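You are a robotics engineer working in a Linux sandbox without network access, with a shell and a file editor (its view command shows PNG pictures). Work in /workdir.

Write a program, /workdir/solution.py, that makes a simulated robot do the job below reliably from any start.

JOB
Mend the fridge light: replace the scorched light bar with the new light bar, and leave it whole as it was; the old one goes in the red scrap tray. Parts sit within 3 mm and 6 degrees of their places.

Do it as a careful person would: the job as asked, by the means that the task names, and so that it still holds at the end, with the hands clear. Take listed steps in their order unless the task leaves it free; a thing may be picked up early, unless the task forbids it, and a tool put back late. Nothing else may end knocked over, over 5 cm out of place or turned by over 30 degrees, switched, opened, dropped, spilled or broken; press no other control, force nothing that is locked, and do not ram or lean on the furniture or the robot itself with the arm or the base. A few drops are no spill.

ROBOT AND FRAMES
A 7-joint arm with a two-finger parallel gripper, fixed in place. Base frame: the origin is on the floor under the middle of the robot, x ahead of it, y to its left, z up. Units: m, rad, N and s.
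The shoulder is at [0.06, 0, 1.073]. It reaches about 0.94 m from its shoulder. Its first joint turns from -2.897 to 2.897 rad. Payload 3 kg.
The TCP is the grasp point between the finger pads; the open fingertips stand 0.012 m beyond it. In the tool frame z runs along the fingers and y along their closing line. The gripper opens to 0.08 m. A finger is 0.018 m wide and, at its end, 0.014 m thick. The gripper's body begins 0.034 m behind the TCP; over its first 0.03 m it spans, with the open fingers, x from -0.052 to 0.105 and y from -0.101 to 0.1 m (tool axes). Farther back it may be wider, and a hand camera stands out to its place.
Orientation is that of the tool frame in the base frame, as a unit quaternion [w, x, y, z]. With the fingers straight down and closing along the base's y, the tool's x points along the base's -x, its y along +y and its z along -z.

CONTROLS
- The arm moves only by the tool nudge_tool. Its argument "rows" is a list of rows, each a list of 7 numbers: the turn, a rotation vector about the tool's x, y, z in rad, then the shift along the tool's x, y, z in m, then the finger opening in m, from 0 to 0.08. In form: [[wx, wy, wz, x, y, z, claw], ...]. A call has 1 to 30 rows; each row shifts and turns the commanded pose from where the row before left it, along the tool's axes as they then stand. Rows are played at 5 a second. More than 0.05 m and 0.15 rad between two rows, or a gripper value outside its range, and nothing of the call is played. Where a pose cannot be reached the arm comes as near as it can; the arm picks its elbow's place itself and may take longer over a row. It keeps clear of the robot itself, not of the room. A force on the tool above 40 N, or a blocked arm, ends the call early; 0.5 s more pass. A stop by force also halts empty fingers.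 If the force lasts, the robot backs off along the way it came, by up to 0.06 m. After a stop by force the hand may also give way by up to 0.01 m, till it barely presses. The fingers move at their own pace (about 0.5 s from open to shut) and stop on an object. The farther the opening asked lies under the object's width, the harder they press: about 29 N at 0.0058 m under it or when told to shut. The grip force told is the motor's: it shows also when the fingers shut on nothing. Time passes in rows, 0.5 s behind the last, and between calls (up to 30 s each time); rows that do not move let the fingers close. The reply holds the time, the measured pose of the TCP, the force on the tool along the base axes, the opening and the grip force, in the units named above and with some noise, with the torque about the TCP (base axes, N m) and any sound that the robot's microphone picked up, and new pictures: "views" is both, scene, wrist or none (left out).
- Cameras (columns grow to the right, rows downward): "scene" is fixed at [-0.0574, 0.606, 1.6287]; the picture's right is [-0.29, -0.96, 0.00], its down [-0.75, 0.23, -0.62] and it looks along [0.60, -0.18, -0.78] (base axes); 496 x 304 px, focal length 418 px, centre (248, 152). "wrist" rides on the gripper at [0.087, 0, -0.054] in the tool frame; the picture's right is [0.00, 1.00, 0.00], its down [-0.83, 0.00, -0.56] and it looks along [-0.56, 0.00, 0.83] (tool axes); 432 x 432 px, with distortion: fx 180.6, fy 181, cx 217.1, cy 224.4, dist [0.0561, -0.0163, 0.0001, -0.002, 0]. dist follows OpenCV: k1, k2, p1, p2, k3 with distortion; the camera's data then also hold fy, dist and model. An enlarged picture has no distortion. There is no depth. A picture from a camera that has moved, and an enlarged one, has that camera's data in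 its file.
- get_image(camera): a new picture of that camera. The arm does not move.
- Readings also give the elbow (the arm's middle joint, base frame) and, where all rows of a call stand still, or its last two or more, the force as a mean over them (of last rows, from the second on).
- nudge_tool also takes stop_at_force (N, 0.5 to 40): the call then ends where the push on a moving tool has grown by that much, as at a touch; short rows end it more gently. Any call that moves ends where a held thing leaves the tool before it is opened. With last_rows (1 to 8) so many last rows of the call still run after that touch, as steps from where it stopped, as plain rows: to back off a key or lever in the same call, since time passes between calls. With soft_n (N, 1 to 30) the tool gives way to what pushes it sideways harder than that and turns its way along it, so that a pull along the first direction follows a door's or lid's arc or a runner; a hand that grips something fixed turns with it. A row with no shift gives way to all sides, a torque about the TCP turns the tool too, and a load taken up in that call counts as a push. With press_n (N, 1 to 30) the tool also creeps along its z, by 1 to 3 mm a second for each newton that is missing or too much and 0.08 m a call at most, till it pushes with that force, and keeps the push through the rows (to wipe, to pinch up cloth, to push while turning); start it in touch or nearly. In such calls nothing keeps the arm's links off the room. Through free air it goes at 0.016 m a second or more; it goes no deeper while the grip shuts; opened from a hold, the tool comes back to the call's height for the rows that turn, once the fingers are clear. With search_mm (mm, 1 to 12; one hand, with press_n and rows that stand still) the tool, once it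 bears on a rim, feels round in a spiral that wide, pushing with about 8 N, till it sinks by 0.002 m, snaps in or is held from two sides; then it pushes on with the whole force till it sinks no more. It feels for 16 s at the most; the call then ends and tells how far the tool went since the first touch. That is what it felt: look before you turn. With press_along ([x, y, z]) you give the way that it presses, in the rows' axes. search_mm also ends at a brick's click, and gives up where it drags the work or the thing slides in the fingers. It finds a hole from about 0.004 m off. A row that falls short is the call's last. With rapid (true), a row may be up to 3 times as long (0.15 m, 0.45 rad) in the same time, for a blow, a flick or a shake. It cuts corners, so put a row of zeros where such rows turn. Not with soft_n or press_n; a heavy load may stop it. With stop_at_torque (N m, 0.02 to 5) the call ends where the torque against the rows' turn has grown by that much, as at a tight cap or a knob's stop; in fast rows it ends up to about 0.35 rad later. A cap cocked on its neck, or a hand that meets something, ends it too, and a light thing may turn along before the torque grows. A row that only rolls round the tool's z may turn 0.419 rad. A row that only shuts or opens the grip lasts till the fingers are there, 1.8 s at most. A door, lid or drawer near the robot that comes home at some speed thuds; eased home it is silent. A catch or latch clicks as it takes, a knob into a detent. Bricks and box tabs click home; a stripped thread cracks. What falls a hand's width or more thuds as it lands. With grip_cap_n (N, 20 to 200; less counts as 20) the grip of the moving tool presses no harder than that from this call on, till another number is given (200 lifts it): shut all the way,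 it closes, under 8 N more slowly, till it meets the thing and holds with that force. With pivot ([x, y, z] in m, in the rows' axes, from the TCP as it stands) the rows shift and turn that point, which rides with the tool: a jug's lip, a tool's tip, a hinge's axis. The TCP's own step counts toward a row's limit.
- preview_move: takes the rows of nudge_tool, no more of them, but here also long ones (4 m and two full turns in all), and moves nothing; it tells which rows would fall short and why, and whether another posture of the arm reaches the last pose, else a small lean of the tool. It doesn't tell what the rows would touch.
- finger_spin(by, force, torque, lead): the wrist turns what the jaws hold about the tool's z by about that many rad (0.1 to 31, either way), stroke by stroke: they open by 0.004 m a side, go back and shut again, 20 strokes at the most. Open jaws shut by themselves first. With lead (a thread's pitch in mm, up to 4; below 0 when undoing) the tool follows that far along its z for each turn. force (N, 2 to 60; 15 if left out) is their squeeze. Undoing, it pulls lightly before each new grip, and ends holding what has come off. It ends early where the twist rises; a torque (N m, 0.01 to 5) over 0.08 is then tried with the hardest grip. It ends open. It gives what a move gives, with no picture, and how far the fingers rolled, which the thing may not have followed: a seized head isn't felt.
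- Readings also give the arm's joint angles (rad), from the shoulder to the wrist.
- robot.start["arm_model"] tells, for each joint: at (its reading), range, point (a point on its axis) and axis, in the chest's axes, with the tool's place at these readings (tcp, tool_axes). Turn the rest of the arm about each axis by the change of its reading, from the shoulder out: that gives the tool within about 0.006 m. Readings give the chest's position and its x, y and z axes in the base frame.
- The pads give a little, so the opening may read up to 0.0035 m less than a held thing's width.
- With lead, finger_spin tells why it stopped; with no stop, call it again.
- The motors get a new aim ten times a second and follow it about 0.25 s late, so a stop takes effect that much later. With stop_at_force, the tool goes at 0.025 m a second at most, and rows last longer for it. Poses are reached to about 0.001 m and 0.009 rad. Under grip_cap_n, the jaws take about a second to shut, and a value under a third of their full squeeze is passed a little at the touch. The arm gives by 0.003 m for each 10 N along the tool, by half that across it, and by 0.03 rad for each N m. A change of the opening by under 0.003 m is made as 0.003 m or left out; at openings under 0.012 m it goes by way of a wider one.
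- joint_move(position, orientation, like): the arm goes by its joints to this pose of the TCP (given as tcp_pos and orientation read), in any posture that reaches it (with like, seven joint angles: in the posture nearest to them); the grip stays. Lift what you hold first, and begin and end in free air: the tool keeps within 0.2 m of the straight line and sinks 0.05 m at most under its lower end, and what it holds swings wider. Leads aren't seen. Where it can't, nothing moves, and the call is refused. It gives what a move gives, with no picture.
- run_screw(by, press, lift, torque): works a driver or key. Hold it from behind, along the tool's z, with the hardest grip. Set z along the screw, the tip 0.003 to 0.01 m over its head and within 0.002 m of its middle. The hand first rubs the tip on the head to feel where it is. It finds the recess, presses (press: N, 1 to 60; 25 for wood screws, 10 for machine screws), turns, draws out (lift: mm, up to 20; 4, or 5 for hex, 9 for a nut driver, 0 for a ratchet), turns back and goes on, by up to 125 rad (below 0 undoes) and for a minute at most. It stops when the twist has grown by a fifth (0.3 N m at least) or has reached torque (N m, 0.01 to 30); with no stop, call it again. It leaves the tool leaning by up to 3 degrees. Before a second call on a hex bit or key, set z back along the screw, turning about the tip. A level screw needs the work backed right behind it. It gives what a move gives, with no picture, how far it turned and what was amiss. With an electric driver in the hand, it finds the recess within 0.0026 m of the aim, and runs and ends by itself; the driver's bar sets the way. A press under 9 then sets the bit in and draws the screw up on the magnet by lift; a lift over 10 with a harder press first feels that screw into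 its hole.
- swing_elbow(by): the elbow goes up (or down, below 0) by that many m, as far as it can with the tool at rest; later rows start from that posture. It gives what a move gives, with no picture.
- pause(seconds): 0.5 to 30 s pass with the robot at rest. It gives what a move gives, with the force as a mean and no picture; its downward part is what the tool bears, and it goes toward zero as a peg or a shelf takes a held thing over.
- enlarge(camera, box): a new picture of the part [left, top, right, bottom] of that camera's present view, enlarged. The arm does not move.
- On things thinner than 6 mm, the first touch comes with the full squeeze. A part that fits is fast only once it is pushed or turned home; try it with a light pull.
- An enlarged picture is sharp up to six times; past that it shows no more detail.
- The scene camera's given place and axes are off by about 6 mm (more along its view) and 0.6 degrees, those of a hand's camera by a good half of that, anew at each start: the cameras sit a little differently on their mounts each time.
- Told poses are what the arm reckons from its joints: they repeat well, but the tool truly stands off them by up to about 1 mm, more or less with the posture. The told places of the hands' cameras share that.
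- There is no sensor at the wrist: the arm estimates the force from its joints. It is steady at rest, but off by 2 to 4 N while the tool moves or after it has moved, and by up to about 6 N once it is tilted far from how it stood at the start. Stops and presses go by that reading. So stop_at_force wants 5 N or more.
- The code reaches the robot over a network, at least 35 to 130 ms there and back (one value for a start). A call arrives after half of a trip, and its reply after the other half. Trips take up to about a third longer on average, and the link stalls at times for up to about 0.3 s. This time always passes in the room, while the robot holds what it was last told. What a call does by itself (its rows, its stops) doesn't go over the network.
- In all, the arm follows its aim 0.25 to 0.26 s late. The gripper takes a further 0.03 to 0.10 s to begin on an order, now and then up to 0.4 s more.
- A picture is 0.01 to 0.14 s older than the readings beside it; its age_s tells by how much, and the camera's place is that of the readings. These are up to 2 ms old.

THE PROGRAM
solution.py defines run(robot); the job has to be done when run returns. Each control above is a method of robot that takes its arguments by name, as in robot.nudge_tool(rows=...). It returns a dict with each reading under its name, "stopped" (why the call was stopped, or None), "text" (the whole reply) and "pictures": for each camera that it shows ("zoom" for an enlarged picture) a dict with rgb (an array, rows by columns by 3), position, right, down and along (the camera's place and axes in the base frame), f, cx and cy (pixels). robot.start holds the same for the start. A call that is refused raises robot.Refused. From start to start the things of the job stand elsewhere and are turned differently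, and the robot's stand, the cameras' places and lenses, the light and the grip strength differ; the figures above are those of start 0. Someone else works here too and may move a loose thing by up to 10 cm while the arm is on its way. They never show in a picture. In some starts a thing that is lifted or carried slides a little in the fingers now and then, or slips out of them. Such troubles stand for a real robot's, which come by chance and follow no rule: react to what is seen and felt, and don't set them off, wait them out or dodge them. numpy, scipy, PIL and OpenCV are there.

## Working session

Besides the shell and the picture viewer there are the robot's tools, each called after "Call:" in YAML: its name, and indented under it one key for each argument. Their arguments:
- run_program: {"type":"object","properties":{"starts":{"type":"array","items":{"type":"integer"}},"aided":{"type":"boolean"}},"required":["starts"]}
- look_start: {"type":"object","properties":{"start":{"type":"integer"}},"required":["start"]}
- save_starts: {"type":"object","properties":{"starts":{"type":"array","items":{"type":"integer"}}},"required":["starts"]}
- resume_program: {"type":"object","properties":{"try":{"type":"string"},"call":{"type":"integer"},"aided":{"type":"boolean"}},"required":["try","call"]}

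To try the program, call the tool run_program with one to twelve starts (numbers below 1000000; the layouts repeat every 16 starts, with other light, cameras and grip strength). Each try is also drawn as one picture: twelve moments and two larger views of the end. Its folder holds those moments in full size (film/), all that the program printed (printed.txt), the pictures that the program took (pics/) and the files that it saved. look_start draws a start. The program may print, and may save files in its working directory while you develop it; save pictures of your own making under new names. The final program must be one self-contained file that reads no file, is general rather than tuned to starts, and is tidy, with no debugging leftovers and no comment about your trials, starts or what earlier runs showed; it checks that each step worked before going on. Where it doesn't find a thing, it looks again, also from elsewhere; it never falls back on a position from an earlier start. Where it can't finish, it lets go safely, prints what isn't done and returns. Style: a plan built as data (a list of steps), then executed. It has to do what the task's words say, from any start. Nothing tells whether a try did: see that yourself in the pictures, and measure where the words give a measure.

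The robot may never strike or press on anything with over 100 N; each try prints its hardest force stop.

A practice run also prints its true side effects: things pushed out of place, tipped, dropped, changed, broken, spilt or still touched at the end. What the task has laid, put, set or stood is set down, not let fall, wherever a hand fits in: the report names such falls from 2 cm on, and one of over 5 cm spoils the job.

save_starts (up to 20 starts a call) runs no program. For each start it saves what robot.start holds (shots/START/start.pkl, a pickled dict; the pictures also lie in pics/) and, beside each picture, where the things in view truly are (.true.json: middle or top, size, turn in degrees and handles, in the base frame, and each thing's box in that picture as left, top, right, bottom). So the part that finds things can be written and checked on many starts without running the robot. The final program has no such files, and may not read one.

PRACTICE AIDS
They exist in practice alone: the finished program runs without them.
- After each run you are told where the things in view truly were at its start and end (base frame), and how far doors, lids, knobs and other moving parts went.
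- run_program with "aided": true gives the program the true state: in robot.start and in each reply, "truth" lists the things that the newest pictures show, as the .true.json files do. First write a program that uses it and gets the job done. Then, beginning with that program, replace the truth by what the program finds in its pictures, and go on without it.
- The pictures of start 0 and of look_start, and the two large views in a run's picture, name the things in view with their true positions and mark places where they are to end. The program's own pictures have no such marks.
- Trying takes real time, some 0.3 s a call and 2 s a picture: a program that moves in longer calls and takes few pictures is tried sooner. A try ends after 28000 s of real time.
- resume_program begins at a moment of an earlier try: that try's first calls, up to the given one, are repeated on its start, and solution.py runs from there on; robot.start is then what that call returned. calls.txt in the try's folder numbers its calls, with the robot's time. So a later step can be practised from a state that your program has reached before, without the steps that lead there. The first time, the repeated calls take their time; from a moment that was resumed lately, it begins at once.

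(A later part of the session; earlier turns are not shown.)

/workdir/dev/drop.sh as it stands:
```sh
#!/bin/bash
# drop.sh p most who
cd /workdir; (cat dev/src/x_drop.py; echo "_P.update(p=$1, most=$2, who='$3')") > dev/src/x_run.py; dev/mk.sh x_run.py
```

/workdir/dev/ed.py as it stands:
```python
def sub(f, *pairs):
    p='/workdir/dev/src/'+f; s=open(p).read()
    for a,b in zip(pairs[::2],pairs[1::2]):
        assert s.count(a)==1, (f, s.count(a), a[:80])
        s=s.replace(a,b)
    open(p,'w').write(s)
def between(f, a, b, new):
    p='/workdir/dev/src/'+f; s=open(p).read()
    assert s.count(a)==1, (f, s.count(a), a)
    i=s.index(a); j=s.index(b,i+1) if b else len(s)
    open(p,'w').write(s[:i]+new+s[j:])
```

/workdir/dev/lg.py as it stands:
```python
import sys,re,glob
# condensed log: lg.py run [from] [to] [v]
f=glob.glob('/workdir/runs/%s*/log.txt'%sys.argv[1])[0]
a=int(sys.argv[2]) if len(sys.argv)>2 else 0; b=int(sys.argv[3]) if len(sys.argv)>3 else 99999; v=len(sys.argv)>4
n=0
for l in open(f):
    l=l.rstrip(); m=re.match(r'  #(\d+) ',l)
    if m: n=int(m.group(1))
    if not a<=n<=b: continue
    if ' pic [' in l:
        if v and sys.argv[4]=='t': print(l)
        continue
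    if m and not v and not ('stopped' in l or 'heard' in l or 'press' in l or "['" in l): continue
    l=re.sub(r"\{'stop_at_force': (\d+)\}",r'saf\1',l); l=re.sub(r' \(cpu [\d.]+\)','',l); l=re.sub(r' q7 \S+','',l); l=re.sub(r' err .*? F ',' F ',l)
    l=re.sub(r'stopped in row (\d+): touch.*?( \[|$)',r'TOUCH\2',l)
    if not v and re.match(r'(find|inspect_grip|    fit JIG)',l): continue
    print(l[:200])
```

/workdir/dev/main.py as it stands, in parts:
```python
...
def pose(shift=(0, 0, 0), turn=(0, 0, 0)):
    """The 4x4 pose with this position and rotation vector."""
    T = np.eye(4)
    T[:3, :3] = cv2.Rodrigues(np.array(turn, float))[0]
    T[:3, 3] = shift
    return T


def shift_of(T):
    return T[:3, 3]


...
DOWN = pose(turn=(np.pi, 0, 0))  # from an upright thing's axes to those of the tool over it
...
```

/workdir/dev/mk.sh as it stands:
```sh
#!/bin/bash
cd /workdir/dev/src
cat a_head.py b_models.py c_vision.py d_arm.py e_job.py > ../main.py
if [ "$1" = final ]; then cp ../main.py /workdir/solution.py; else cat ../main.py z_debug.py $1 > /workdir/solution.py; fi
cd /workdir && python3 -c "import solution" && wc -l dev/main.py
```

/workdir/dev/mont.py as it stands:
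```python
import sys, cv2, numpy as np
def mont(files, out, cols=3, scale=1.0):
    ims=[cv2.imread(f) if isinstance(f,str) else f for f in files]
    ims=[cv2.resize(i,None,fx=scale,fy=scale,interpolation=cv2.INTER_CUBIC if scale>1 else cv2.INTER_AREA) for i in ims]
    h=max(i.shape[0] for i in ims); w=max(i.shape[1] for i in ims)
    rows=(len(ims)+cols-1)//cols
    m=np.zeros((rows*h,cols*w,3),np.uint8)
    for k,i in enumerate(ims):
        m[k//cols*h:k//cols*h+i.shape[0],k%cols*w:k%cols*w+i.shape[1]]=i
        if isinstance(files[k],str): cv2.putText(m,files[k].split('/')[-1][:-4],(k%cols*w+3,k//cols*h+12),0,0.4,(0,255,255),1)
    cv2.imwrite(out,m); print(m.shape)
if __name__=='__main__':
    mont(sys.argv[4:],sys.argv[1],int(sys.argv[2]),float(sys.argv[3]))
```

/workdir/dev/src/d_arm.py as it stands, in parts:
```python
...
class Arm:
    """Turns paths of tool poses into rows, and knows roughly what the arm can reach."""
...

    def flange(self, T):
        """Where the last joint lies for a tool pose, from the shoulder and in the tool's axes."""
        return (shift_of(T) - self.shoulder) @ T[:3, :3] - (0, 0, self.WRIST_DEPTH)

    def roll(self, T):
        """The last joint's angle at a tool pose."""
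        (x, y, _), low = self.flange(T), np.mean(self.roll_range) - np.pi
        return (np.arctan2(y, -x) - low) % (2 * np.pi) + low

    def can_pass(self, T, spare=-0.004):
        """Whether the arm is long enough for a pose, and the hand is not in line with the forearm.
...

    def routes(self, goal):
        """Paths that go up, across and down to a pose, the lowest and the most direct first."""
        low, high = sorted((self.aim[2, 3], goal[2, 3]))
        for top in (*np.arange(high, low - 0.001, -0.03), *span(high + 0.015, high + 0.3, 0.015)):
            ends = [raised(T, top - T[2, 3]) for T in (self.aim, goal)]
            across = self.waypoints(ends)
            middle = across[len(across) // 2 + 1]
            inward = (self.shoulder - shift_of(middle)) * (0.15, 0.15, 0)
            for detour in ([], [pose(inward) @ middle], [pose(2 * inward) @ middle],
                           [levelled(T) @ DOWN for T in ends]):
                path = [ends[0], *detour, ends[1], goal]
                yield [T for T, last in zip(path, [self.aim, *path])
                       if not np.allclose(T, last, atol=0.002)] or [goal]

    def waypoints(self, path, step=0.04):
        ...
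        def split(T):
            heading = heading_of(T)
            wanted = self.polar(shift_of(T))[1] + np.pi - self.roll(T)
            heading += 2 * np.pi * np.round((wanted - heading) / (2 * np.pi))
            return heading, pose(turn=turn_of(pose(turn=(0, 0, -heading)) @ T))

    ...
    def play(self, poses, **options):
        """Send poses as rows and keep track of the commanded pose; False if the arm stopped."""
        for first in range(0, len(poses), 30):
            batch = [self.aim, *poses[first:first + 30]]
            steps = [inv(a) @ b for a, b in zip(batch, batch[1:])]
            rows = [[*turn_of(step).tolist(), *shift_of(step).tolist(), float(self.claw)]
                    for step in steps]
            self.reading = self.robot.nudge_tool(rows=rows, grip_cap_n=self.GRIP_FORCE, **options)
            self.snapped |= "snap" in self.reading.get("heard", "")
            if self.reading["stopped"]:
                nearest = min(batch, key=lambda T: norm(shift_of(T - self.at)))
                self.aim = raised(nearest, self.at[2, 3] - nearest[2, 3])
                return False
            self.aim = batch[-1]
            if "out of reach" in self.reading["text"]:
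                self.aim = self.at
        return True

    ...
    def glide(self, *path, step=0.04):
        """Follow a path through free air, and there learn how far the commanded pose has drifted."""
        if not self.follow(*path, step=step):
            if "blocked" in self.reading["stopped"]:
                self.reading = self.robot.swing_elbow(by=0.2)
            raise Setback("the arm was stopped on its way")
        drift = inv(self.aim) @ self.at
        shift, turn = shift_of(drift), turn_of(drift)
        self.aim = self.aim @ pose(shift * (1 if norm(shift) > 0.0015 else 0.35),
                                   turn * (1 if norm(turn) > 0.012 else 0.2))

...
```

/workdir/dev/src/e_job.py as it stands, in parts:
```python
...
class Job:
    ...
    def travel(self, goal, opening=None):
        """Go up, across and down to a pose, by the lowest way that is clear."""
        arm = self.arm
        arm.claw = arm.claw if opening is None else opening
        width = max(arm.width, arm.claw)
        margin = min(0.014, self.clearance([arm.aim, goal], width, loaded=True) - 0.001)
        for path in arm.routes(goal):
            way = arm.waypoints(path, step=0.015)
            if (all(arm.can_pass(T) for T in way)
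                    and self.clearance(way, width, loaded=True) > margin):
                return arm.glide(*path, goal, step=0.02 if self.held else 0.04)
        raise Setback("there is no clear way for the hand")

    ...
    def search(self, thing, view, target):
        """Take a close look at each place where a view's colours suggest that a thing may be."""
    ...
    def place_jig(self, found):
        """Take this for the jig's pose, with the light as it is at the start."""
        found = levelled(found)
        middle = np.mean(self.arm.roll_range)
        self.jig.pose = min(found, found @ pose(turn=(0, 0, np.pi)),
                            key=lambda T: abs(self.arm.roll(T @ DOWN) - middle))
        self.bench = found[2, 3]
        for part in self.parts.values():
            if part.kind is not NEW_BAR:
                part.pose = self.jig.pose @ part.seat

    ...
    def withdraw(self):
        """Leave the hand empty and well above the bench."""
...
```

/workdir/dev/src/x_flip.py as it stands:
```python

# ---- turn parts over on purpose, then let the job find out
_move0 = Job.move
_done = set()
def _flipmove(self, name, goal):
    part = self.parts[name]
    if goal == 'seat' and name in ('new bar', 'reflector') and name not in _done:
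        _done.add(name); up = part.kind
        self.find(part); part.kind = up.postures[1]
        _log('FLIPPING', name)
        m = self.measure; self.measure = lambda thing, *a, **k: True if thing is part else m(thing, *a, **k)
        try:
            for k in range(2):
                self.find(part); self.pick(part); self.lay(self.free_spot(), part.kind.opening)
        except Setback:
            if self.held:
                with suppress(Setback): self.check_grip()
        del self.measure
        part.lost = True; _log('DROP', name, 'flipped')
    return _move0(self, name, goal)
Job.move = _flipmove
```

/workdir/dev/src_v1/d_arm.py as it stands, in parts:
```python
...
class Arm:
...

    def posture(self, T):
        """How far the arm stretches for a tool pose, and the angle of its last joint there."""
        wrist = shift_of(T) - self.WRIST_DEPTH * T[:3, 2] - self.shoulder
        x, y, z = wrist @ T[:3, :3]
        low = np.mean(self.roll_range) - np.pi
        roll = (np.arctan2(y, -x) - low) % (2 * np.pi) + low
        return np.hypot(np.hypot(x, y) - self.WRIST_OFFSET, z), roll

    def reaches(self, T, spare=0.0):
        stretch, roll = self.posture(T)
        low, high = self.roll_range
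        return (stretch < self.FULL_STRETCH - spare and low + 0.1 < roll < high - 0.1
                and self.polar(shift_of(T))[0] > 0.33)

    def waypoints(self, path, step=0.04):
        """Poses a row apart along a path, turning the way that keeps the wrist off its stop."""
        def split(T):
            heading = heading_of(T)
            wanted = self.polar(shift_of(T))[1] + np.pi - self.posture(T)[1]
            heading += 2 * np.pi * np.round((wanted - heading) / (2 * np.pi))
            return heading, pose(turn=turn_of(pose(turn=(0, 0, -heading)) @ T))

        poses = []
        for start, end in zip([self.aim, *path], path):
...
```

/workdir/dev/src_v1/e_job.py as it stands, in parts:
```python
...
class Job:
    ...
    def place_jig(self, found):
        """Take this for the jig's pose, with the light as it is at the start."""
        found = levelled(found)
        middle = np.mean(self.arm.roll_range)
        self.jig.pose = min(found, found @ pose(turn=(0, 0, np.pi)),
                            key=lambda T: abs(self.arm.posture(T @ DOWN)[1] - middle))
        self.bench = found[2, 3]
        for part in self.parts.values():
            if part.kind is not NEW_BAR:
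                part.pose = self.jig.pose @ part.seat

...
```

```bash
cd /workdir && grep -n "FLIPPING\|DROP" runs/025_start15/log.txt; python3 dev/lg.py 025_start15 108 140 v | cut -c1-230 | head -60; tail -32 runs/025_start15/log.txt | head -12 | cut -c1-330
```

```text
197:FLIPPING new bar
214:DROP new bar flipped
  #108 t171.3 n1  at 294.2 165.7 72.5 | -0 -0 -1293  F [-0.6, 1.4, 0.0] w34.3/34 g0
    fit SCORCHED_BAR sup 0.72  at 294.0 164.5 4.6 | -0 -0 -1294  moved 0.2 -0.2 0.6 | 0 -0 -1
find new bar
  #110 t175.5 n17  at 75.4 112.6 68.6 | -0 0 278  F [0.7, 0.0, 0.9] w38.4/38 g0
    fit NEW_BAR sup 1.00  at 65.0 107.0 0.4 | 0 -0 -2856  moved -1.0 1.2 0.4 | -0 0 0
FLIPPING new bar
find new bar
  #112 t182.4 n30  at 114.0 121.2 69.3 | -984 -143 -2697  F [-0.6, 0.6, 0.4] w38.4/38 g0
  #113 t183.3 n2  at 114.0 121.1 69.2 | -985 -143 -2700  F [-0.7, 0.6, 0.5] w38.4/38 g0
pick new bar
  #115 t184.6 n3  at 113.5 121.9 69.2 | -985 -143 -2700  F [-1.0, 0.5, 0.5] w38.4/38 g0
  #116 t187.4 n11 saf6 at 113.4 121.9 17.7 | -985 -143 -2700  F [0.5, 0.8, 0.6] w38.4/38 g0
  #117 t189.2 n5  at 113.4 121.8 17.7 | -985 -143 -2700  F [0.5, 0.8, 0.8] w23.5/0 g33
  #118 t190.5 n4  at 113.3 121.0 69.8 | -981 -143 -2700  F [0.0, 0.1, -1.7] w23.5/0 g33
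   grip -50.7 0.2 17.3 | 0 -700 -0
lay
  #119 t197.1 n24  at 115.5 -122.3 169.1 | 955 361 -2262  F [-0.2, 0.8, -0.8] w23.5/0 g33  ["out of reach, approached as far as the arm can: row 22 (row 22: the arm would meet the robot's body; short 
  #120 t198.0 n10 saf6 at 115.7 -121.9 167.2 | 955 361 -2262  F [-0.4, 1.1, -0.7] w23.5/0 g33  ["out of reach, approached as far as the arm can: row 2 (row 2: the arm would meet the robot's body; shor
  #121 t204.6 n30 saf6 at 116.2 -122.7 163.8 | 967 365 -2259  F [-0.9, 1.4, 0.1] w23.5/0 g34
  #122 t205.3 n2  at 116.3 -122.7 163.6 | 967 365 -2259  F [-1.3, 1.6, -0.2] w23.5/0 g33 stopped in row 1: the arm was blocked (arm near the robot's
!! Setback something lies where the new bar was to go
DROP new bar flipped
move new bar seat
lay
  #123 t206.4 n3  at 116.3 -122.7 163.6 | 967 365 -2259  F [-1.4, 1.6, -0.1] w23.5/0 g33  ["out of reach, approached as far as the arm can: row 1 (row 1: the arm would meet the robot's body; short by 
  #124 t207.2 n9 saf6 at 116.3 -122.7 163.6 | 967 365 -2259  F [-1.3, 1.6, -0.3] w23.5/0 g33  ["out of reach, approached as far as the arm can: row 1 (row 1: the arm would meet the robot's body; short
  #125 t213.3 n28 saf6 at 116.3 -122.7 163.6 | 967 365 -2259  F [-1.4, 1.6, -0.2] w23.5/0 g33
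  #126 t214.1 n2  at 116.3 -122.7 163.6 | 967 365 -2259  F [-1.3, 1.6, -0.2] w23.5/0 g33  ["out of reach, approached as far as the arm can: row 1 (row 1: the arm would meet the robot's body; short by 
!! Setback something lies where the new bar was to go
lay
  #127 t215.3 n5  at 116.3 -122.7 163.6 | 967 365 -2259  F [-1.3, 1.7, -0.2] w23.5/0 g34  ["out of reach, approached as far as the arm can: row 1 (row 1: the arm would meet the robot's body; short by 
  #128 t216.0 n9 saf6 at 116.3 -122.7 163.6 | 967 365 -2259  F [-1.3, 1.6, -0.2] w23.5/0 g33  ["out of reach, approached as far as the arm can: row 1 (row 1: the arm would meet the robot's body; short
  #129 t222.2 n28 saf6 at 116.3 -122.7 163.6 | 967 365 -2259  F [-1.2, 1.7, -0.2] w23.5/0 g33
  #130 t223.0 n2  at 116.3 -122.7 163.6 | 967 365 -2259  F [-1.3, 1.7, -0.1] w23.5/0 g33  ["out of reach, approached as far as the arm can: row 1 (row 1: the arm would meet the robot's body; short by 
!! Setback something lies where the new bar was to go
lay
  #131 t224.1 n5  at 116.3 -122.7 163.6 | 967 365 -2259  F [-1.3, 1.6, -0.2] w23.5/0 g33  ["out of reach, approached as far as the arm can: row 1 (row 1: the arm would meet the robot's body; short by 
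  #132 t224.9 n9 saf6 at 116.3 -122.7 163.6 | 967 365 -2259  F [-1.3, 1.7, -0.1] w23.5/0 g33  ["out of reach, approached as far as the arm can: row 1 (row 1: the arm would meet the robot's body; short
  #133 t231.1 n28 saf6 at 116.3 -122.7 163.6 | 967 365 -2259  F [-1.3, 1.7, -0.2] w23.5/0 g33
  #134 t231.9 n2  at 116.3 -122.7 163.6 | 967 365 -2259  F [-1.2, 1.7, -0.1] w23.5/0 g33  ["out of reach, approached as far as the arm can: row 1 (row 1: the arm would meet the robot's body; short by 
!! Setback something lies where the new bar was to go
lay
  #135 t232.9 n5  at 116.3 -122.7 163.6 | 967 365 -2259  F [-1.3, 1.7, -0.1] w23.5/0 g33  ["out of reach, approached as far as the arm can: row 1 (row 1: the arm would meet the robot's body; short by 
  #136 t233.7 n9 saf6 at 116.3 -122.7 163.6 | 967 365 -2259  F [-1.4, 1.7, -0.1] w23.5/0 g33  ["out of reach, approached as far as the arm can: row 1 (row 1: the arm would meet the robot's body; short
  #137 t239.9 n28 saf6 at 116.3 -122.7 163.6 | 967 365 -2259  F [-1.1, 1.7, -0.1] w23.5/0 g33
  #138 t240.7 n2  at 116.3 -122.7 163.6 | 967 365 -2259  F [-1.2, 1.7, -0.1] w23.5/0 g33  ["out of reach, approached as far as the arm can: row 1 (row 1: the arm would meet the robot's body; short by 
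!! Setback something lies where the new bar was to go
lay
  #139 t241.7 n5  at 116.3 -122.7 163.6 | 967 365 -2259  F [-1.3, 1.8, -0.1] w23.5/0 g33  ["out of reach, approached as far as the arm can: row 1 (row 1: the arm would meet the robot's body; short by 
  #140 t242.5 n9 saf6 at 116.3 -122.7 163.6 | 967 365 -2259  F [-1.3, 1.8, -0.1] w23.5/0 g32  ["out of reach, approached as far as the arm can: row 1 (row 1: the arm would meet the robot's body; short
  #175 t320.8 n30 {'stop_at_force': 6} at 116.3 -122.7 163.6 | 967 365 -2259  err -107.7 -0.2 102.6 | 0 -0 0  F [-1.1, 1.6, -0.2] w23.5/0 g33 q7 2.08,0.77,-1.43  ["out of reach, approached as far as the arm can: row 1 (row 1: the arm would meet the robot's body; short by 0.005 m and 0.0 rad)"]
Traceback (most recent call last):
  File "solution.py", line 1507, in run
    try: _run(_Robot(robot))
         ~~~~^^^^^^^^^^^^^^^
  File "solution.py", line 1419, in run
    job.withdraw()
    ~~~~~~~~~~~~^^
  File "solution.py", line 1493, in g
    try: r = f(self, *a, **k)
             ~^^^^^^^^^^^^^^^
  File "solution.py", line 1403, in withdraw
```

View /workdir/runs/025_start15/film.png

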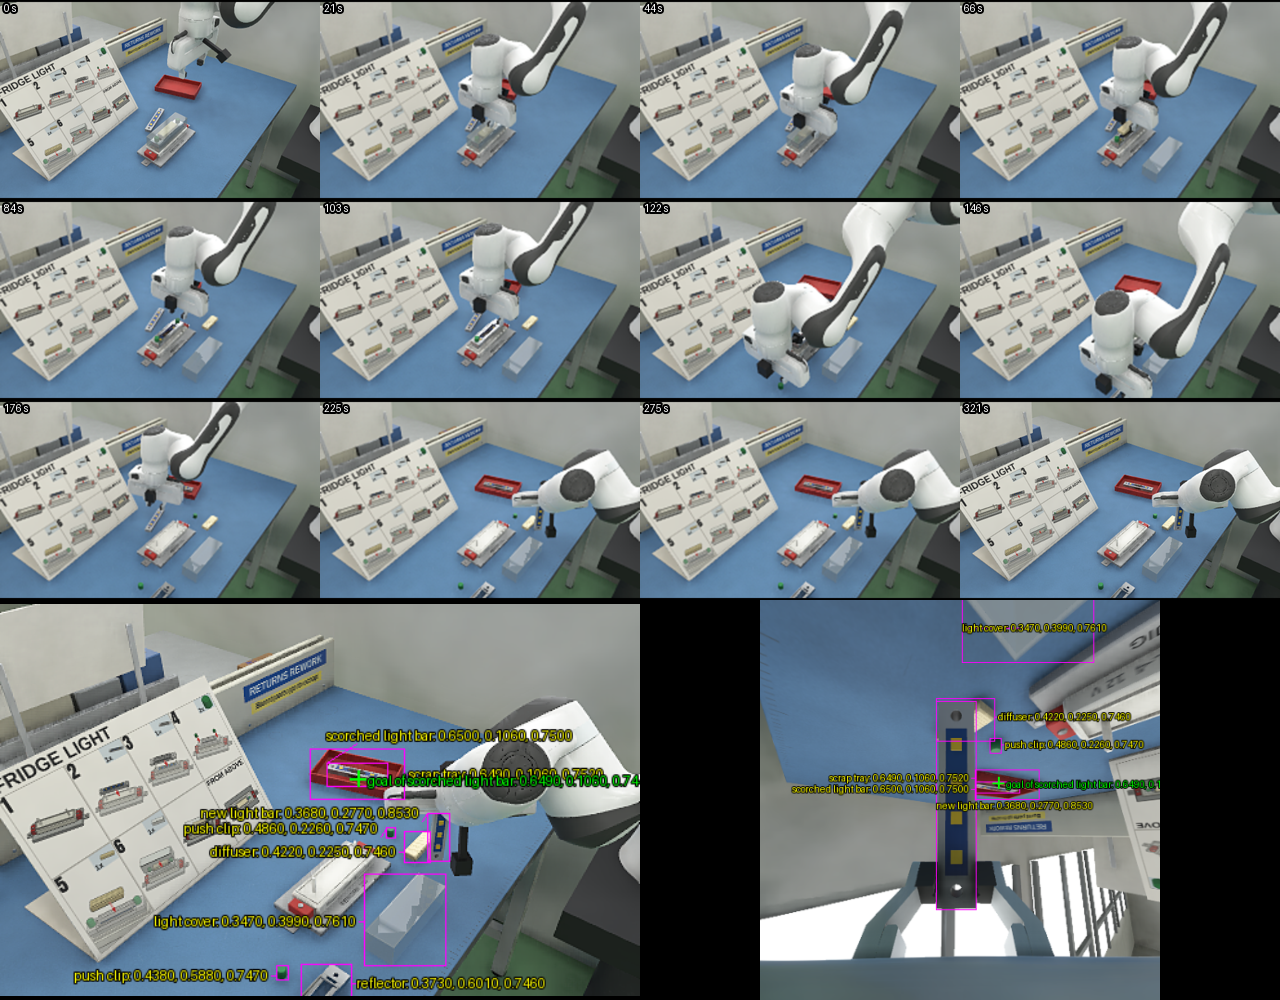

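```bash
cd /workdir && PYTHONPATH=dev python3 - <<'E'
from ed import *
between('d_arm.py','''    def flange(self, T):''','''    def routes(self, goal):''','''    def posture(self, T):
        """For a tool pose with the elbow up: the reach to spare, and the last joint's angle.

        Reach also ends where the hand lines up with the forearm: there the elbow is thrown out.
        """
        flange = (shift_of(T) - self.shoulder) @ T[:3, :3] - (0, 0, self.WRIST_DEPTH)
        wrist = T[:3, :3] @ (flange - (*flange[:2] * self.WRIST_OFFSET / norm(flange[:2]), 0))
        stretch = norm(wrist)
        corner = (stretch + (self.FOREARM ** 2 - self.UPPER_ARM ** 2) / stretch) / 2 / self.FOREARM
        slope = np.arccos(min(corner, 1)) - np.arcsin(wrist[2] / stretch) + self.FOREARM_CRANK
        forearm = pose(turn=(0, 0, np.arctan2(wrist[1], wrist[0]))) @ pose(turn=(0, slope, 0))
        (x, _, _), (y, _, _), (_, aside, up) = T[:3, :3].T @ forearm[:3, :3]
        off_line = self.WRIST_DEPTH * (0.6 * abs(aside) - up) - 0.005
        low = np.mean(self.roll_range) - np.pi
        return (min(self.FULL_STRETCH - stretch, off_line),
                (np.arctan2(y, -x) - low) % (2 * np.pi) + low)

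    def reaches(self, T, spare=0.0):
        (left, roll), (low, high) = self.posture(T), self.roll_range
        margin = 0.1 + 10 * spare
        return left > spare and low + margin < roll < high - margin

''')
sub('d_arm.py','np.pi - self.roll(T)','np.pi - self.posture(T)[1]',
'''            self.aim = batch[-1]
            if "out of reach" in self.reading["text"]:
                self.aim = self.at
''','''            self.aim = self.at if "out of reach" in self.reading["text"] else batch[-1]
            if norm(shift_of(self.aim - batch[-1])) > 0.004:
                return False
''','''            if "blocked" in self.reading["stopped"]:
                self.reading = self.robot.swing_elbow(by=0.2)
''','''            if "held thing" not in (self.reading["stopped"] or ""):
                with suppress(self.robot.Refused):
                    self.reading = self.robot.swing_elbow(by=0.2)
''')
sub('e_job.py','self.arm.roll(T @ DOWN)','self.arm.posture(T @ DOWN)[1]','all(arm.can_pass(T) for T in way)','all(arm.reaches(T, -0.004) for T in way)',
'''    job.withdraw()''','''    with suppress(robot.Refused):
        job.withdraw()''')
E
dev/mk.sh x_flip.py; cd dev; python3 - <<'E'
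from pk import *
import re
class R: start=dict(tcp_pos=[.4,0,1],orientation=[0,0,1,0],arm_model=dict(point=[[.06,0,0]],range=[[-3.64,2.07]]),**{'chest position':[0,0,1.073]})
a=Arm(R)
for f in sorted(glob.glob('../runs/025_*/log.txt')):
    J=None; E=[]
    for l in open(f):
        m=re.search(r'jig (\S+) (\S+) (\S+) \| (\S+) (\S+) (\S+)',l)
        if m and 'correction' in l: v=np.array(m.groups(),float)/1000; J=pose(v[:3],v[3:])
        m=re.search(r'#(\d+) t.* at (\S+) (\S+) (\S+) \| (\S+) (\S+) (\S+)  err.*q7 ([^,]+),([^,]+),(\S+)',l)
        if m and J is not None:
            v=np.array(m.groups()[1:7],float)/1000; T=J@pose(v[:3],v[3:])@DOWN
            E.append((round(abs(a.posture(T)[1]-float(m.group(8))),2),int(m.group(1)),round(a.posture(T)[1],2),float(m.group(8)),round(a.posture(T)[0],3)))
    E.sort(); print(f[8:19],np.percentile([e[0] for e in E],[50,90]),np.array(E[-3:]).tolist(), 'least', min(e[4] for e in E))
E
grep -h "out of reach" ../runs/01[3-9]*/log.txt ../runs/020*/log.txt | sed 's/.*out of reach//' | cut -c30-140 | sort | uniq -c | sort -rn | head
```

```text
1414 dev/main.py
025_start15 [0.23 5.69] [[5.69, 175.0, -3.61, 2.08, 0.193], [5.7, 119.0, -3.63, 2.07, 0.194], [5.71, 120.0, -3.63, 2.08, 0.194]] least 0.027
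025_start3/ [0.185 0.42 ] [[0.53, 180.0, -2.29, -1.76, 0.117], [0.54, 178.0, -2.33, -1.79, 0.11], [0.55, 179.0, -2.33, -1.78, 0.11]] least 0.013
025_start6/ [0.13 0.23] [[0.36, 205.0, -2.19, -1.83, 0.071], [0.37, 203.0, -2.24, -1.87, 0.068], [0.37, 204.0, -2.24, -1.87, 0.069]] least 0.011
025_start9/ [0.16 0.31] [[0.36, 160.0, -2.1, -1.74, 0.03], [0.36, 161.0, -2.1, -1.74, 0.03], [0.36, 162.0, -2.06, -1.7, 0.032]] least 0.006
```

```bash
cd /workdir && PYTHONPATH=dev python3 - <<'E'
from ed import *
between('d_arm.py','''    def reaches(self, T, spare=0.0):''','''    def routes(self, goal):''','''    def reaches(self, T, spare=0.0, spare_roll=0.1):
        (left, roll), (low, high) = self.posture(T), self.roll_range
        return left > spare and low + spare_roll < roll < high - spare_roll

''')
sub('e_job.py','arm.reaches(T, -0.004)','arm.reaches(T, -0.004, -0.1)')
E
dev/mk.sh x_flip.py
```

```text
1413 dev/main.py
```

Call:
run_program:
  starts: [15,1,5,10,12,13]
  aided: true

```text
start 15: the program ran to its end; ended at 549 s after 315 calls; force stops 0; side effects: none; picture: runs/026_start15/film.png
truly, at the start (base frame, m): new light bar middle [0.592, 0.336, 0.746], turned 106.0 degrees; reflector middle [0.485, 0.4, 0.792], turned -90.0 degrees; diffuser middle [0.485, 0.4, 0.802], turned -90.0 degrees; push clip middle [0.485, 0.456, 0.804], turned -90.0 degrees; push clip middle [0.485, 0.344, 0.804], turned -90.0 degrees; light cover middle [0.485, 0.4, 0.795], turned -90.0 degrees; scorched light bar middle [0.485, 0.4, 0.78], turned -90.0 degrees; red scrap tray top [0.649, 0.106, 0.744], turned 16.0 degrees; scrap tray middle [0.649, 0.106, 0.752], turned 16.0 degrees; leaflet middle [0.772, 0.537, 0.873], turned -86.0 degrees
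truly, at the end (base frame, m): new light bar middle [0.485, 0.4, 0.78], turned -90.0 degrees; reflector middle [0.485, 0.4, 0.792], turned -90.0 degrees; diffuser middle [0.486, 0.4, 0.802], turned -90.0 degrees; push clip middle [0.485, 0.456, 0.804], turned -90.0 degrees; push clip middle [0.485, 0.344, 0.804], turned -91.0 degrees; light cover middle [0.485, 0.4, 0.795], turned -90.0 degrees; scorched light bar middle [0.649, 0.105, 0.75], turned -164.0 degrees; red scrap tray top [0.649, 0.106, 0.744], turned 16.0 degrees
calls 315 pics 62

start 1: the program ran to its end; ended at 622 s after 324 calls; force stops 0; side effects: none; picture: runs/026_start1/film.png
truly, at the start (base frame, m): new light bar middle [0.353, 0.588, 0.746], turned 34.0 degrees; reflector middle [0.272, 0.697, 0.792], turned -45.0 degrees; diffuser middle [0.272, 0.697, 0.802], turned -45.0 degrees; push clip middle [0.312, 0.657, 0.804], turned -45.0 degrees; light cover middle [0.272, 0.697, 0.795], turned -45.0 degrees; scorched light bar middle [0.272, 0.697, 0.78], turned -45.0 degrees; red scrap tray top [0.603, 0.637, 0.744], turned -1.0 degrees
truly, at the end (base frame, m): new light bar middle [0.272, 0.696, 0.78], turned -45.0 degrees; reflector middle [0.273, 0.696, 0.792], turned -45.0 degrees; diffuser middle [0.273, 0.696, 0.802], turned -45.0 degrees; push clip middle [0.232, 0.736, 0.804], turned -48.0 degrees; push clip middle [0.312, 0.657, 0.804], turned -46.0 degrees; light cover middle [0.272, 0.697, 0.795], turned -45.0 degrees; scorched light bar middle [0.592, 0.633, 0.75], turned -1.0 degrees; red scrap tray top [0.603, 0.637, 0.744], turned -1.0 degrees
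calls 324 pics 62

start 5: the program ran to its end; ended at 600 s after 323 calls; force stops 0; side effects: none; picture: runs/026_start5/film.png
truly, at the start (base frame, m): new light bar middle [0.424, 0.517, 0.746], turned -80.0 degrees; reflector middle [0.272, 0.626, 0.792], turned -45.0 degrees; diffuser middle [0.272, 0.626, 0.802], turned -45.0 degrees; push clip middle [0.233, 0.665, 0.804], turned -45.0 degrees; push clip middle [0.312, 0.586, 0.804], turned -45.0 degrees; light cover middle [0.272, 0.626, 0.795], turned -45.0 degrees; scorched light bar middle [0.272, 0.626, 0.78], turned -45.0 degrees; red scrap tray top [0.296, 0.381, 0.744], turned -48.0 degrees; scrap tray middle [0.296, 0.381, 0.752], turned -48.0 degrees
truly, at the end (base frame, m): new light bar middle [0.272, 0.627, 0.78], turned 135.0 degrees; reflector middle [0.272, 0.626, 0.792], turned -45.0 degrees; diffuser middle [0.272, 0.626, 0.802], turned -45.0 degrees; push clip middle [0.233, 0.665, 0.804], turned -46.0 degrees; push clip middle [0.312, 0.586, 0.804], turned -45.0 degrees; light cover middle [0.272, 0.626, 0.795], turned -45.0 degrees; scorched light bar middle [0.296, 0.381, 0.75], turned -48.0 degrees; red scrap tray top [0.296, 0.381, 0.744], turned -48.0 degrees; scrap tray middle [0.296, 0.381, 0.752], turned -48.0 degrees
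calls 323 pics 62

start 10: the program ran to its end; ended at 533 s after 274 calls; force stops 0; side effects: none; picture: runs/026_start10/film.png
truly, at the start (base frame, m): new light bar middle [0.503, 0.673, 0.746], turned -156.0 degrees; reflector middle [0.307, 0.732, 0.792], turned -45.0 degrees; diffuser middle [0.307, 0.732, 0.802], turned -45.0 degrees; push clip middle [0.268, 0.772, 0.804], turned -45.0 degrees; push clip middle [0.347, 0.692, 0.804], turned -45.0 degrees; light cover middle [0.307, 0.732, 0.795], turned -45.0 degrees; scorched light bar middle [0.307, 0.732, 0.78], turned -45.0 degrees; red scrap tray top [0.594, 0.498, 0.744], turned 40.0 degrees; scrap tray middle [0.594, 0.498, 0.752], turned 40.0 degrees
truly, at the end (base frame, m): new light bar middle [0.307, 0.732, 0.78], turned -45.0 degrees; reflector middle [0.277, 0.53, 0.808], turned -23.0 degrees; diffuser middle [0.343, 0.556, 0.746], turned -45.0 degrees; push clip middle [0.457, 0.582, 0.747], turned -45.0 degrees; push clip middle [0.396, 0.59, 0.747], turned -45.0 degrees; light cover middle [0.211, 0.636, 0.761], turned -45.0 degrees; scorched light bar middle [0.592, 0.497, 0.75], turned 40.0 degrees; red scrap tray top [0.594, 0.498, 0.744], turned 40.0 degrees
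Stopped: the reflector cannot be reached.
Not done: put the reflector back; push the second clip home; push the first clip home; put the diffuser back; snap the cover on.
calls 274 pics 91 ['the scorched bar is not in the hand', 'the arm was stopped on its way', 'the reflector does not show clearly', 'the reflector cannot be reached', 'the reflector cannot be reached']

start 12: the program ran to its end; ended at 663 s after 344 calls; force stops 0; side effects: none; picture: runs/026_start12/film.png
truly, at the start (base frame, m): new light bar middle [0.441, 0.698, 0.746], turned -21.0 degrees; reflector middle [0.237, 0.732, 0.792], turned -45.0 degrees; diffuser middle [0.237, 0.732, 0.802], turned -45.0 degrees; push clip middle [0.197, 0.771, 0.804], turned -45.0 degrees; push clip middle [0.276, 0.692, 0.804], turned -45.0 degrees; light cover middle [0.237, 0.732, 0.795], turned -45.0 degrees; red scrap tray top [0.546, 0.554, 0.744], turned -123.0 degrees
truly, at the end (base frame, m): new light bar middle [0.237, 0.732, 0.78], turned 135.0 degrees; reflector middle [0.237, 0.732, 0.792], turned -45.0 degrees; diffuser middle [0.237, 0.733, 0.802], turned -45.0 degrees; push clip middle [0.197, 0.771, 0.804], turned -44.0 degrees; push clip middle [0.276, 0.692, 0.804], turned -48.0 degrees; light cover middle [0.237, 0.732, 0.795], turned -45.0 degrees; scorched light bar middle [0.546, 0.554, 0.75], turned -123.0 degrees; red scrap tray top [0.546, 0.554, 0.744], turned -123.0 degrees
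calls 344 pics 74 ['the new bar sits badly in the hand', 'the arm was stopped on its way']

start 13: the program ran to its end; ended at 582 s after 325 calls; force stops 0; side effects: none; picture: runs/026_start13/film.png
truly, at the start (base frame, m): new light bar middle [0.509, 0.642, 0.746], turned -168.0 degrees; reflector middle [0.202, 0.697, 0.792], turned -45.0 degrees; diffuser middle [0.202, 0.697, 0.802], turned -45.0 degrees; push clip middle [0.162, 0.736, 0.804], turned -45.0 degrees; light cover middle [0.202, 0.697, 0.795], turned -45.0 degrees; red scrap tray top [0.338, 0.412, 0.744], turned -11.0 degrees; scrap tray middle [0.338, 0.412, 0.752], turned -11.0 degrees
truly, at the end (base frame, m): new light bar middle [0.202, 0.697, 0.78], turned -45.0 degrees; reflector middle [0.202, 0.696, 0.792], turned -45.0 degrees; diffuser middle [0.202, 0.696, 0.802], turned -45.0 degrees; push clip middle [0.162, 0.736, 0.804], turned -44.0 degrees; push clip middle [0.241, 0.657, 0.804], turned -45.0 degrees; light cover middle [0.202, 0.697, 0.795], turned -45.0 degrees; scorched light bar middle [0.339, 0.412, 0.75], turned -12.0 degrees; red scrap tray top [0.338, 0.412, 0.744], turned -11.0 degrees; scrap tray middle [0.338, 0.412, 0.752], turned -11.0 degrees
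calls 325 pics 65
```

```bash
cd /workdir && grep -n "FLIPPING\|DROP\|!!" runs/026_start10/log.txt; python3 dev/lg.py 026_start10 205 274 | grep -v "sup 0.[0-3]\|matches" | cut -c1-200 | head -60; echo; python3 dev/lg.py 026_start12 | grep -B7 "!!" | cut -c1-200
```

```text
176:!! Setback the scorched bar is not in the hand
210:FLIPPING new bar
243:DROP new bar flipped
322:FLIPPING reflector
349:!! Setback the arm was stopped on its way
351:DROP reflector flipped
500:!! Setback the reflector does not show clearly
550:!! Crowded the reflector cannot be reached
552:!! Stuck the reflector cannot be reached
pick reflector
  #210 t388.0 n4  at 115.6 -167.3 168.9 | 154 -788 374  F [-0.9, -1.1, 1.2] w0.0/0 g21 stopped in row 4: the held thing left the tool; the commande
!! Setback the arm was stopped on its way
DROP reflector flipped
move reflector seat
hunt
    fit LEAFLET sup 0.76  at -109.8 159.4 -0.0 | -0 0 170  moved 0.1 1.2 0.0 | 0 0 -22
    fit LEAFLET sup 0.61  at -103.7 161.2 0.0 | 0 0 171  moved -0.7 0.7 0.0 | 0 0 -21
    scour 7.7 s
    fit REFLECTOR sup 0.63  at 49.2 -122.0 96.7 | -266 -915 -2081  moved 49.2 -122.0 50.7 | -266 -915 -2081
hunt
    fit LEAFLET sup 1.00  at -104.8 160.8 0.0 | 0 0 171  moved 7.3 0.6 0.0 | 0 0 -6
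    fit LEAFLET sup 0.86  at -103.4 160.7 0.0 | 0 -0 170  moved 2.8 1.9 0.0 | 0 -0 -5
    scour 8.1 s
    fit REFLECTOR sup 0.66  at 10.4 -57.3 59.6 | -456 -891 -2020  moved 10.4 -57.3 13.6 | -456 -891 -2020
hunt
    fit LEAFLET sup 0.82  at -104.3 159.8 0.0 | 0 0 170  moved 0.3 0.8 0.0 | 0 0 -15
    fit LEAFLET sup 0.46  at -107.9 159.5 -0.0 | -0 -0 170  moved 17.1 1.6 -0.0 | -0 -0 35
    scour 7.9 s
    fit REFLECTOR sup 0.62  at 7.6 -58.9 68.6 | -567 -933 -1881  moved 7.6 -58.9 22.6 | -567 -933 -1881
!! Setback the reflector does not show clearly
hunt
    fit LEAFLET sup 0.66  at -104.0 160.6 0.0 | 0 0 170  moved 3.5 1.2 0.0 | 0 0 -18
    fit LEAFLET sup 0.57  at -103.0 160.6 0.0 | 0 -0 170  moved 20.1 0.0 0.0 | 0 -0 32
    scour 7.1 s
    fit REFLECTOR sup 0.67  at 13.7 20.9 22.4 | -408 -867 -2044  moved 13.7 20.9 -23.6 | -408 -867 -2044
!! Crowded the reflector cannot be reached
drag reflector
!! Stuck the reflector cannot be reached
withdraw

    fit NEW_BAR_SIDE sup 0.43  at 194.6 -108.6 -0.1 | -0 -0 354  moved 3.4 -4.4 -0.0 | 0 0 -3141
pick new bar
   grip 0.3 0.1 17.1 | 0 -3 -0
fit
    fit NEW_BAR sup 0.20  at 0.9 -0.1 79.2 | 4 -11 4  moved 1.0 -0.0 1.0 | 0 -8 0
    fit NEW_BAR sup 0.19  at -0.1 -0.3 77.6 | 0 10 6  moved -0.1 -0.2 -0.6 | -4 13 2
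   grip 0.3 0.1 17.1 | 0 -3 -0
!! Setback the new bar sits badly in the hand
--
    fit DIFFUSER sup 1.00  at 0.2 0.6 56.0 | -0 -0 -1  moved 0.1 0.4 -0.0 | -0 -0 0
move cover seat
    fit COVER sup 1.00  at -0.4 -136.9 -0.2 | 0 1 1  moved -1.5 -0.3 -0.1 | 0 1 1
pick cover
   grip 0.4 0.1 32.3 | -0 1 0
fit
  #323 t622.9 n12  at -1.0 -130.1 110.1 | -1 2 4  F [0.3, -1.3, -1.1] w0.0/0 g25 stopped in row 4: the held thing left the tool; the commande
!! Setback the arm was stopped on its way
```

```bash
cd /workdir && python3 dev/lg.py 026_start12 | grep -B16 -A22 "badly" | cut -c1-170
```

```text
DROP new bar flipped
move new bar seat
hunt
    matches white [[0.72, 0.447, 0.85, -0.782]]
    matches white [[0.699, 0.299, 0.513, 2.7], [0.317, 0.074, 0.756, 2.4], [0.251, -0.029, 0.751, 2.4], [0.201, 0.079, 0.728, 1.8]]
    fit NEW_BAR sup 0.35  at 199.3 -111.6 -0.1 | 0 0 -2788  moved -1.4 0.8 -0.1 | -0 0 11
    fit NEW_BAR_BACK sup 1.00  at 199.3 -111.5 -0.1 | 0 -0 -2788  moved -1.4 0.8 -0.1 | 0 0 11
    fit NEW_BAR sup 0.51  at 199.7 -112.3 -0.4 | 1 0 -2787  moved -0.2 0.9 -0.3 | 0 0 1
    fit NEW_BAR_BACK sup 0.46  at 199.4 -112.4 0.4 | 0 -0 -2788  moved 0.1 0.8 0.5 | 0 0 1
    fit NEW_BAR_SIDE sup 0.43  at 194.6 -108.6 -0.1 | -0 -0 354  moved 3.4 -4.4 -0.0 | 0 0 -3141
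pick new bar
   grip 0.3 0.1 17.1 | 0 -3 -0
fit
    fit NEW_BAR sup 0.20  at 0.9 -0.1 79.2 | 4 -11 4  moved 1.0 -0.0 1.0 | 0 -8 0
    fit NEW_BAR sup 0.19  at -0.1 -0.3 77.6 | 0 10 6  moved -0.1 -0.2 -0.6 | -4 13 2
   grip 0.3 0.1 17.1 | 0 -3 -0
!! Setback the new bar sits badly in the hand
lay
    fit NEW_BAR sup 0.38  at 175.1 -125.7 52.3 | 4 1 -4  moved -0.2 -0.0 -0.1 | 0 5 0
    fit NEW_BAR sup 0.39  at 175.1 -126.0 52.3 | -7 1 -1  moved -0.2 -0.2 -0.1 | -10 5 3
   grip 0.3 0.1 17.1 | 0 -3 -0
  #152 t281.5 n7 saf6 at 174.8 -124.8 16.9 | 2 -4 -2  F [0.7, 0.0, 1.0] w23.4/0 g35 stopped in row 5: the force on the tool changed by as much a
    fit NEW_BAR sup 0.21  at 173.0 -125.3 0.5 | 0 -0 -1  moved -1.5 -0.4 0.5 | 0 -0 1
hunt
    matches white [[0.726, 0.446, 0.849, -0.789]]
    fit LEAFLET sup 1.00  at 64.5 228.9 0.0 | -0 0 -49  moved -0.7 -1.2 -0.0 | -0 0 -44
    matches white [[0.671, 0.272, 0.523, 2.4], [0.307, 0.075, 0.755, 2.4], [0.247, -0.028, 0.75, 2.4], [0.198, 0.185, 0.808, 0.9]]
    fit NEW_BAR sup 0.36  at 174.6 -124.5 -0.3 | 0 -0 3140  moved -1.8 1.3 -0.3 | -0 -0 -44
    fit NEW_BAR_BACK sup 1.00  at 174.5 -124.4 -0.3 | -0 -0 3140  moved -1.8 1.3 -0.3 | -0 0 -44
    fit NEW_BAR sup 0.50  at 175.1 -125.0 -0.3 | -1 -0 3141  moved -0.6 0.6 -0.0 | 0 0 1
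    fit NEW_BAR_BACK sup 1.00  at 175.1 -125.0 -0.3 | -1 -0 3141  moved -0.6 0.6 0.0 | 0 0 1
pick new bar
   grip -51.9 0.1 16.7 | 0 -702 -0
lay
  #170 t325.8 n7 saf6 at 135.4 -119.5 117.7 | -209 856 441  F [1.6, 0.7, 2.0] w23.8/0 g35 stopped in row 5: the force on the tool changed by as much a
    fit NEW_BAR_END sup 0.00  at 124.0 -119.7 0.0 | -0 -0 -2682  moved -0.7 -5.3 -0.0 | 0 -0 -13
hunt
    matches white [[0.753, 0.446, 0.848, -0.815]]
    fit LEAFLET sup 1.00  at 69.6 229.0 0.0 | 0 0 -49  moved 3.7 -1.1 0.0 | 0 0 -18
```

```bash
cd /workdir && python3 dev/lg.py 026_start12 170 200 | grep -v "sup 0.[0-3]\|matches" | cut -c1-170 | head -30; ls runs/026_start12/fit | grep "BACK.jpg\|END.jpg" | head -5; python3 dev/mont.py pics/m1.png 3 1 $(ls runs/026_start12/fit/*BACK.jpg | sed -n 2p) $(ls runs/026_start12/fit/*END.jpg | head -2)
```

```text
  #170 t325.8 n7 saf6 at 135.4 -119.5 117.7 | -209 856 441  F [1.6, 0.7, 2.0] w23.8/0 g35 stopped in row 5: the force on the tool changed by as much a
hunt
    fit LEAFLET sup 1.00  at 69.6 229.0 0.0 | 0 0 -49  moved 3.7 -1.1 0.0 | 0 0 -18
    fit NEW_BAR sup 1.00  at 178.8 -96.7 -0.1 | 0 -0 -2668  moved 0.2 0.1 -0.1 | 0 0 32
    fit NEW_BAR sup 1.00  at 179.3 -97.7 0.0 | 2 0 -2669  moved 0.0 1.1 0.1 | 0 1 -1
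pick new bar
   grip 12.7 0.1 17.1 | 0 -0 -0
fit
    fit NEW_BAR sup 0.97  at 0.3 -0.5 77.8 | -0 5 0  moved 0.0 -0.0 -0.0 | 0 5 0
   grip 12.6 0.2 17.2 | -0 -5 -0
  #189 t365.8 n6 saf6 at 12.5 0.5 51.3 | 2 -6 2  F [-0.1, -0.7, 1.5] w23.4/0 g35 stopped in row 6: the force on the tool changed by as much a
    fit NEW_BAR sup 1.00  at 0.0 0.3 34.0 | -0 -0 3  moved -0.1 0.3 -0.0 | -0 -0 2
    fit REFLECTOR sup 0.65  at -199.9 -175.4 0.8 | -0 -3 1  moved 0.4 -0.1 0.4 | -0 -2 0
FLIPPING reflector
pick reflector
138_33_NEW_BAR_BACK.jpg
141_35_NEW_BAR_BACK.jpg
159_44_NEW_BAR_BACK.jpg
162_46_NEW_BAR_BACK.jpg
175_47_NEW_BAR_END.jpg
(432, 1296, 3)
```

View /workdir/pics/m1.png

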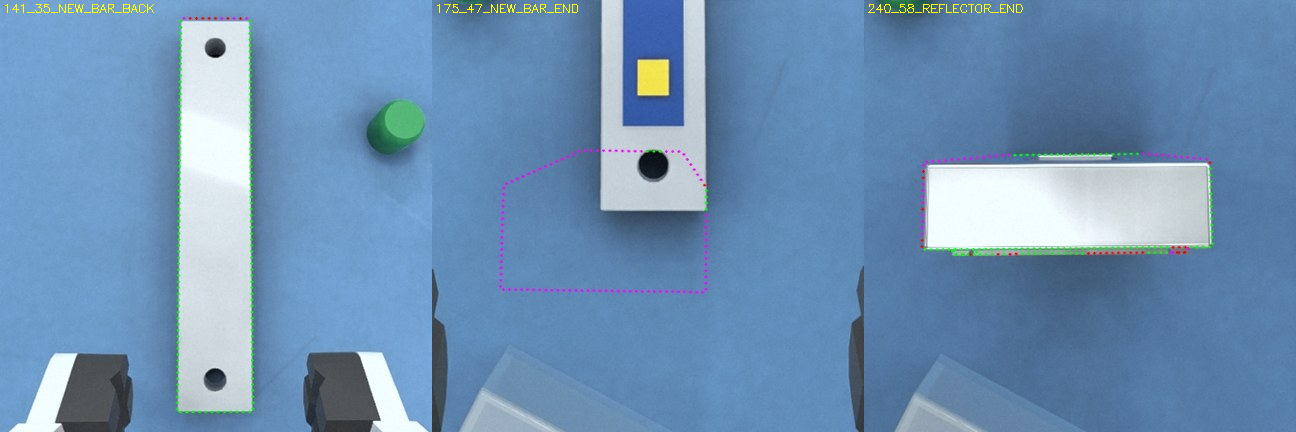

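```bash
cd /workdir && cp -r dev/src dev/src_v2 && dev/drop.sh 0.3 1 "cover diffuser reflector bar clip"
```

```text
1413 dev/main.py
```

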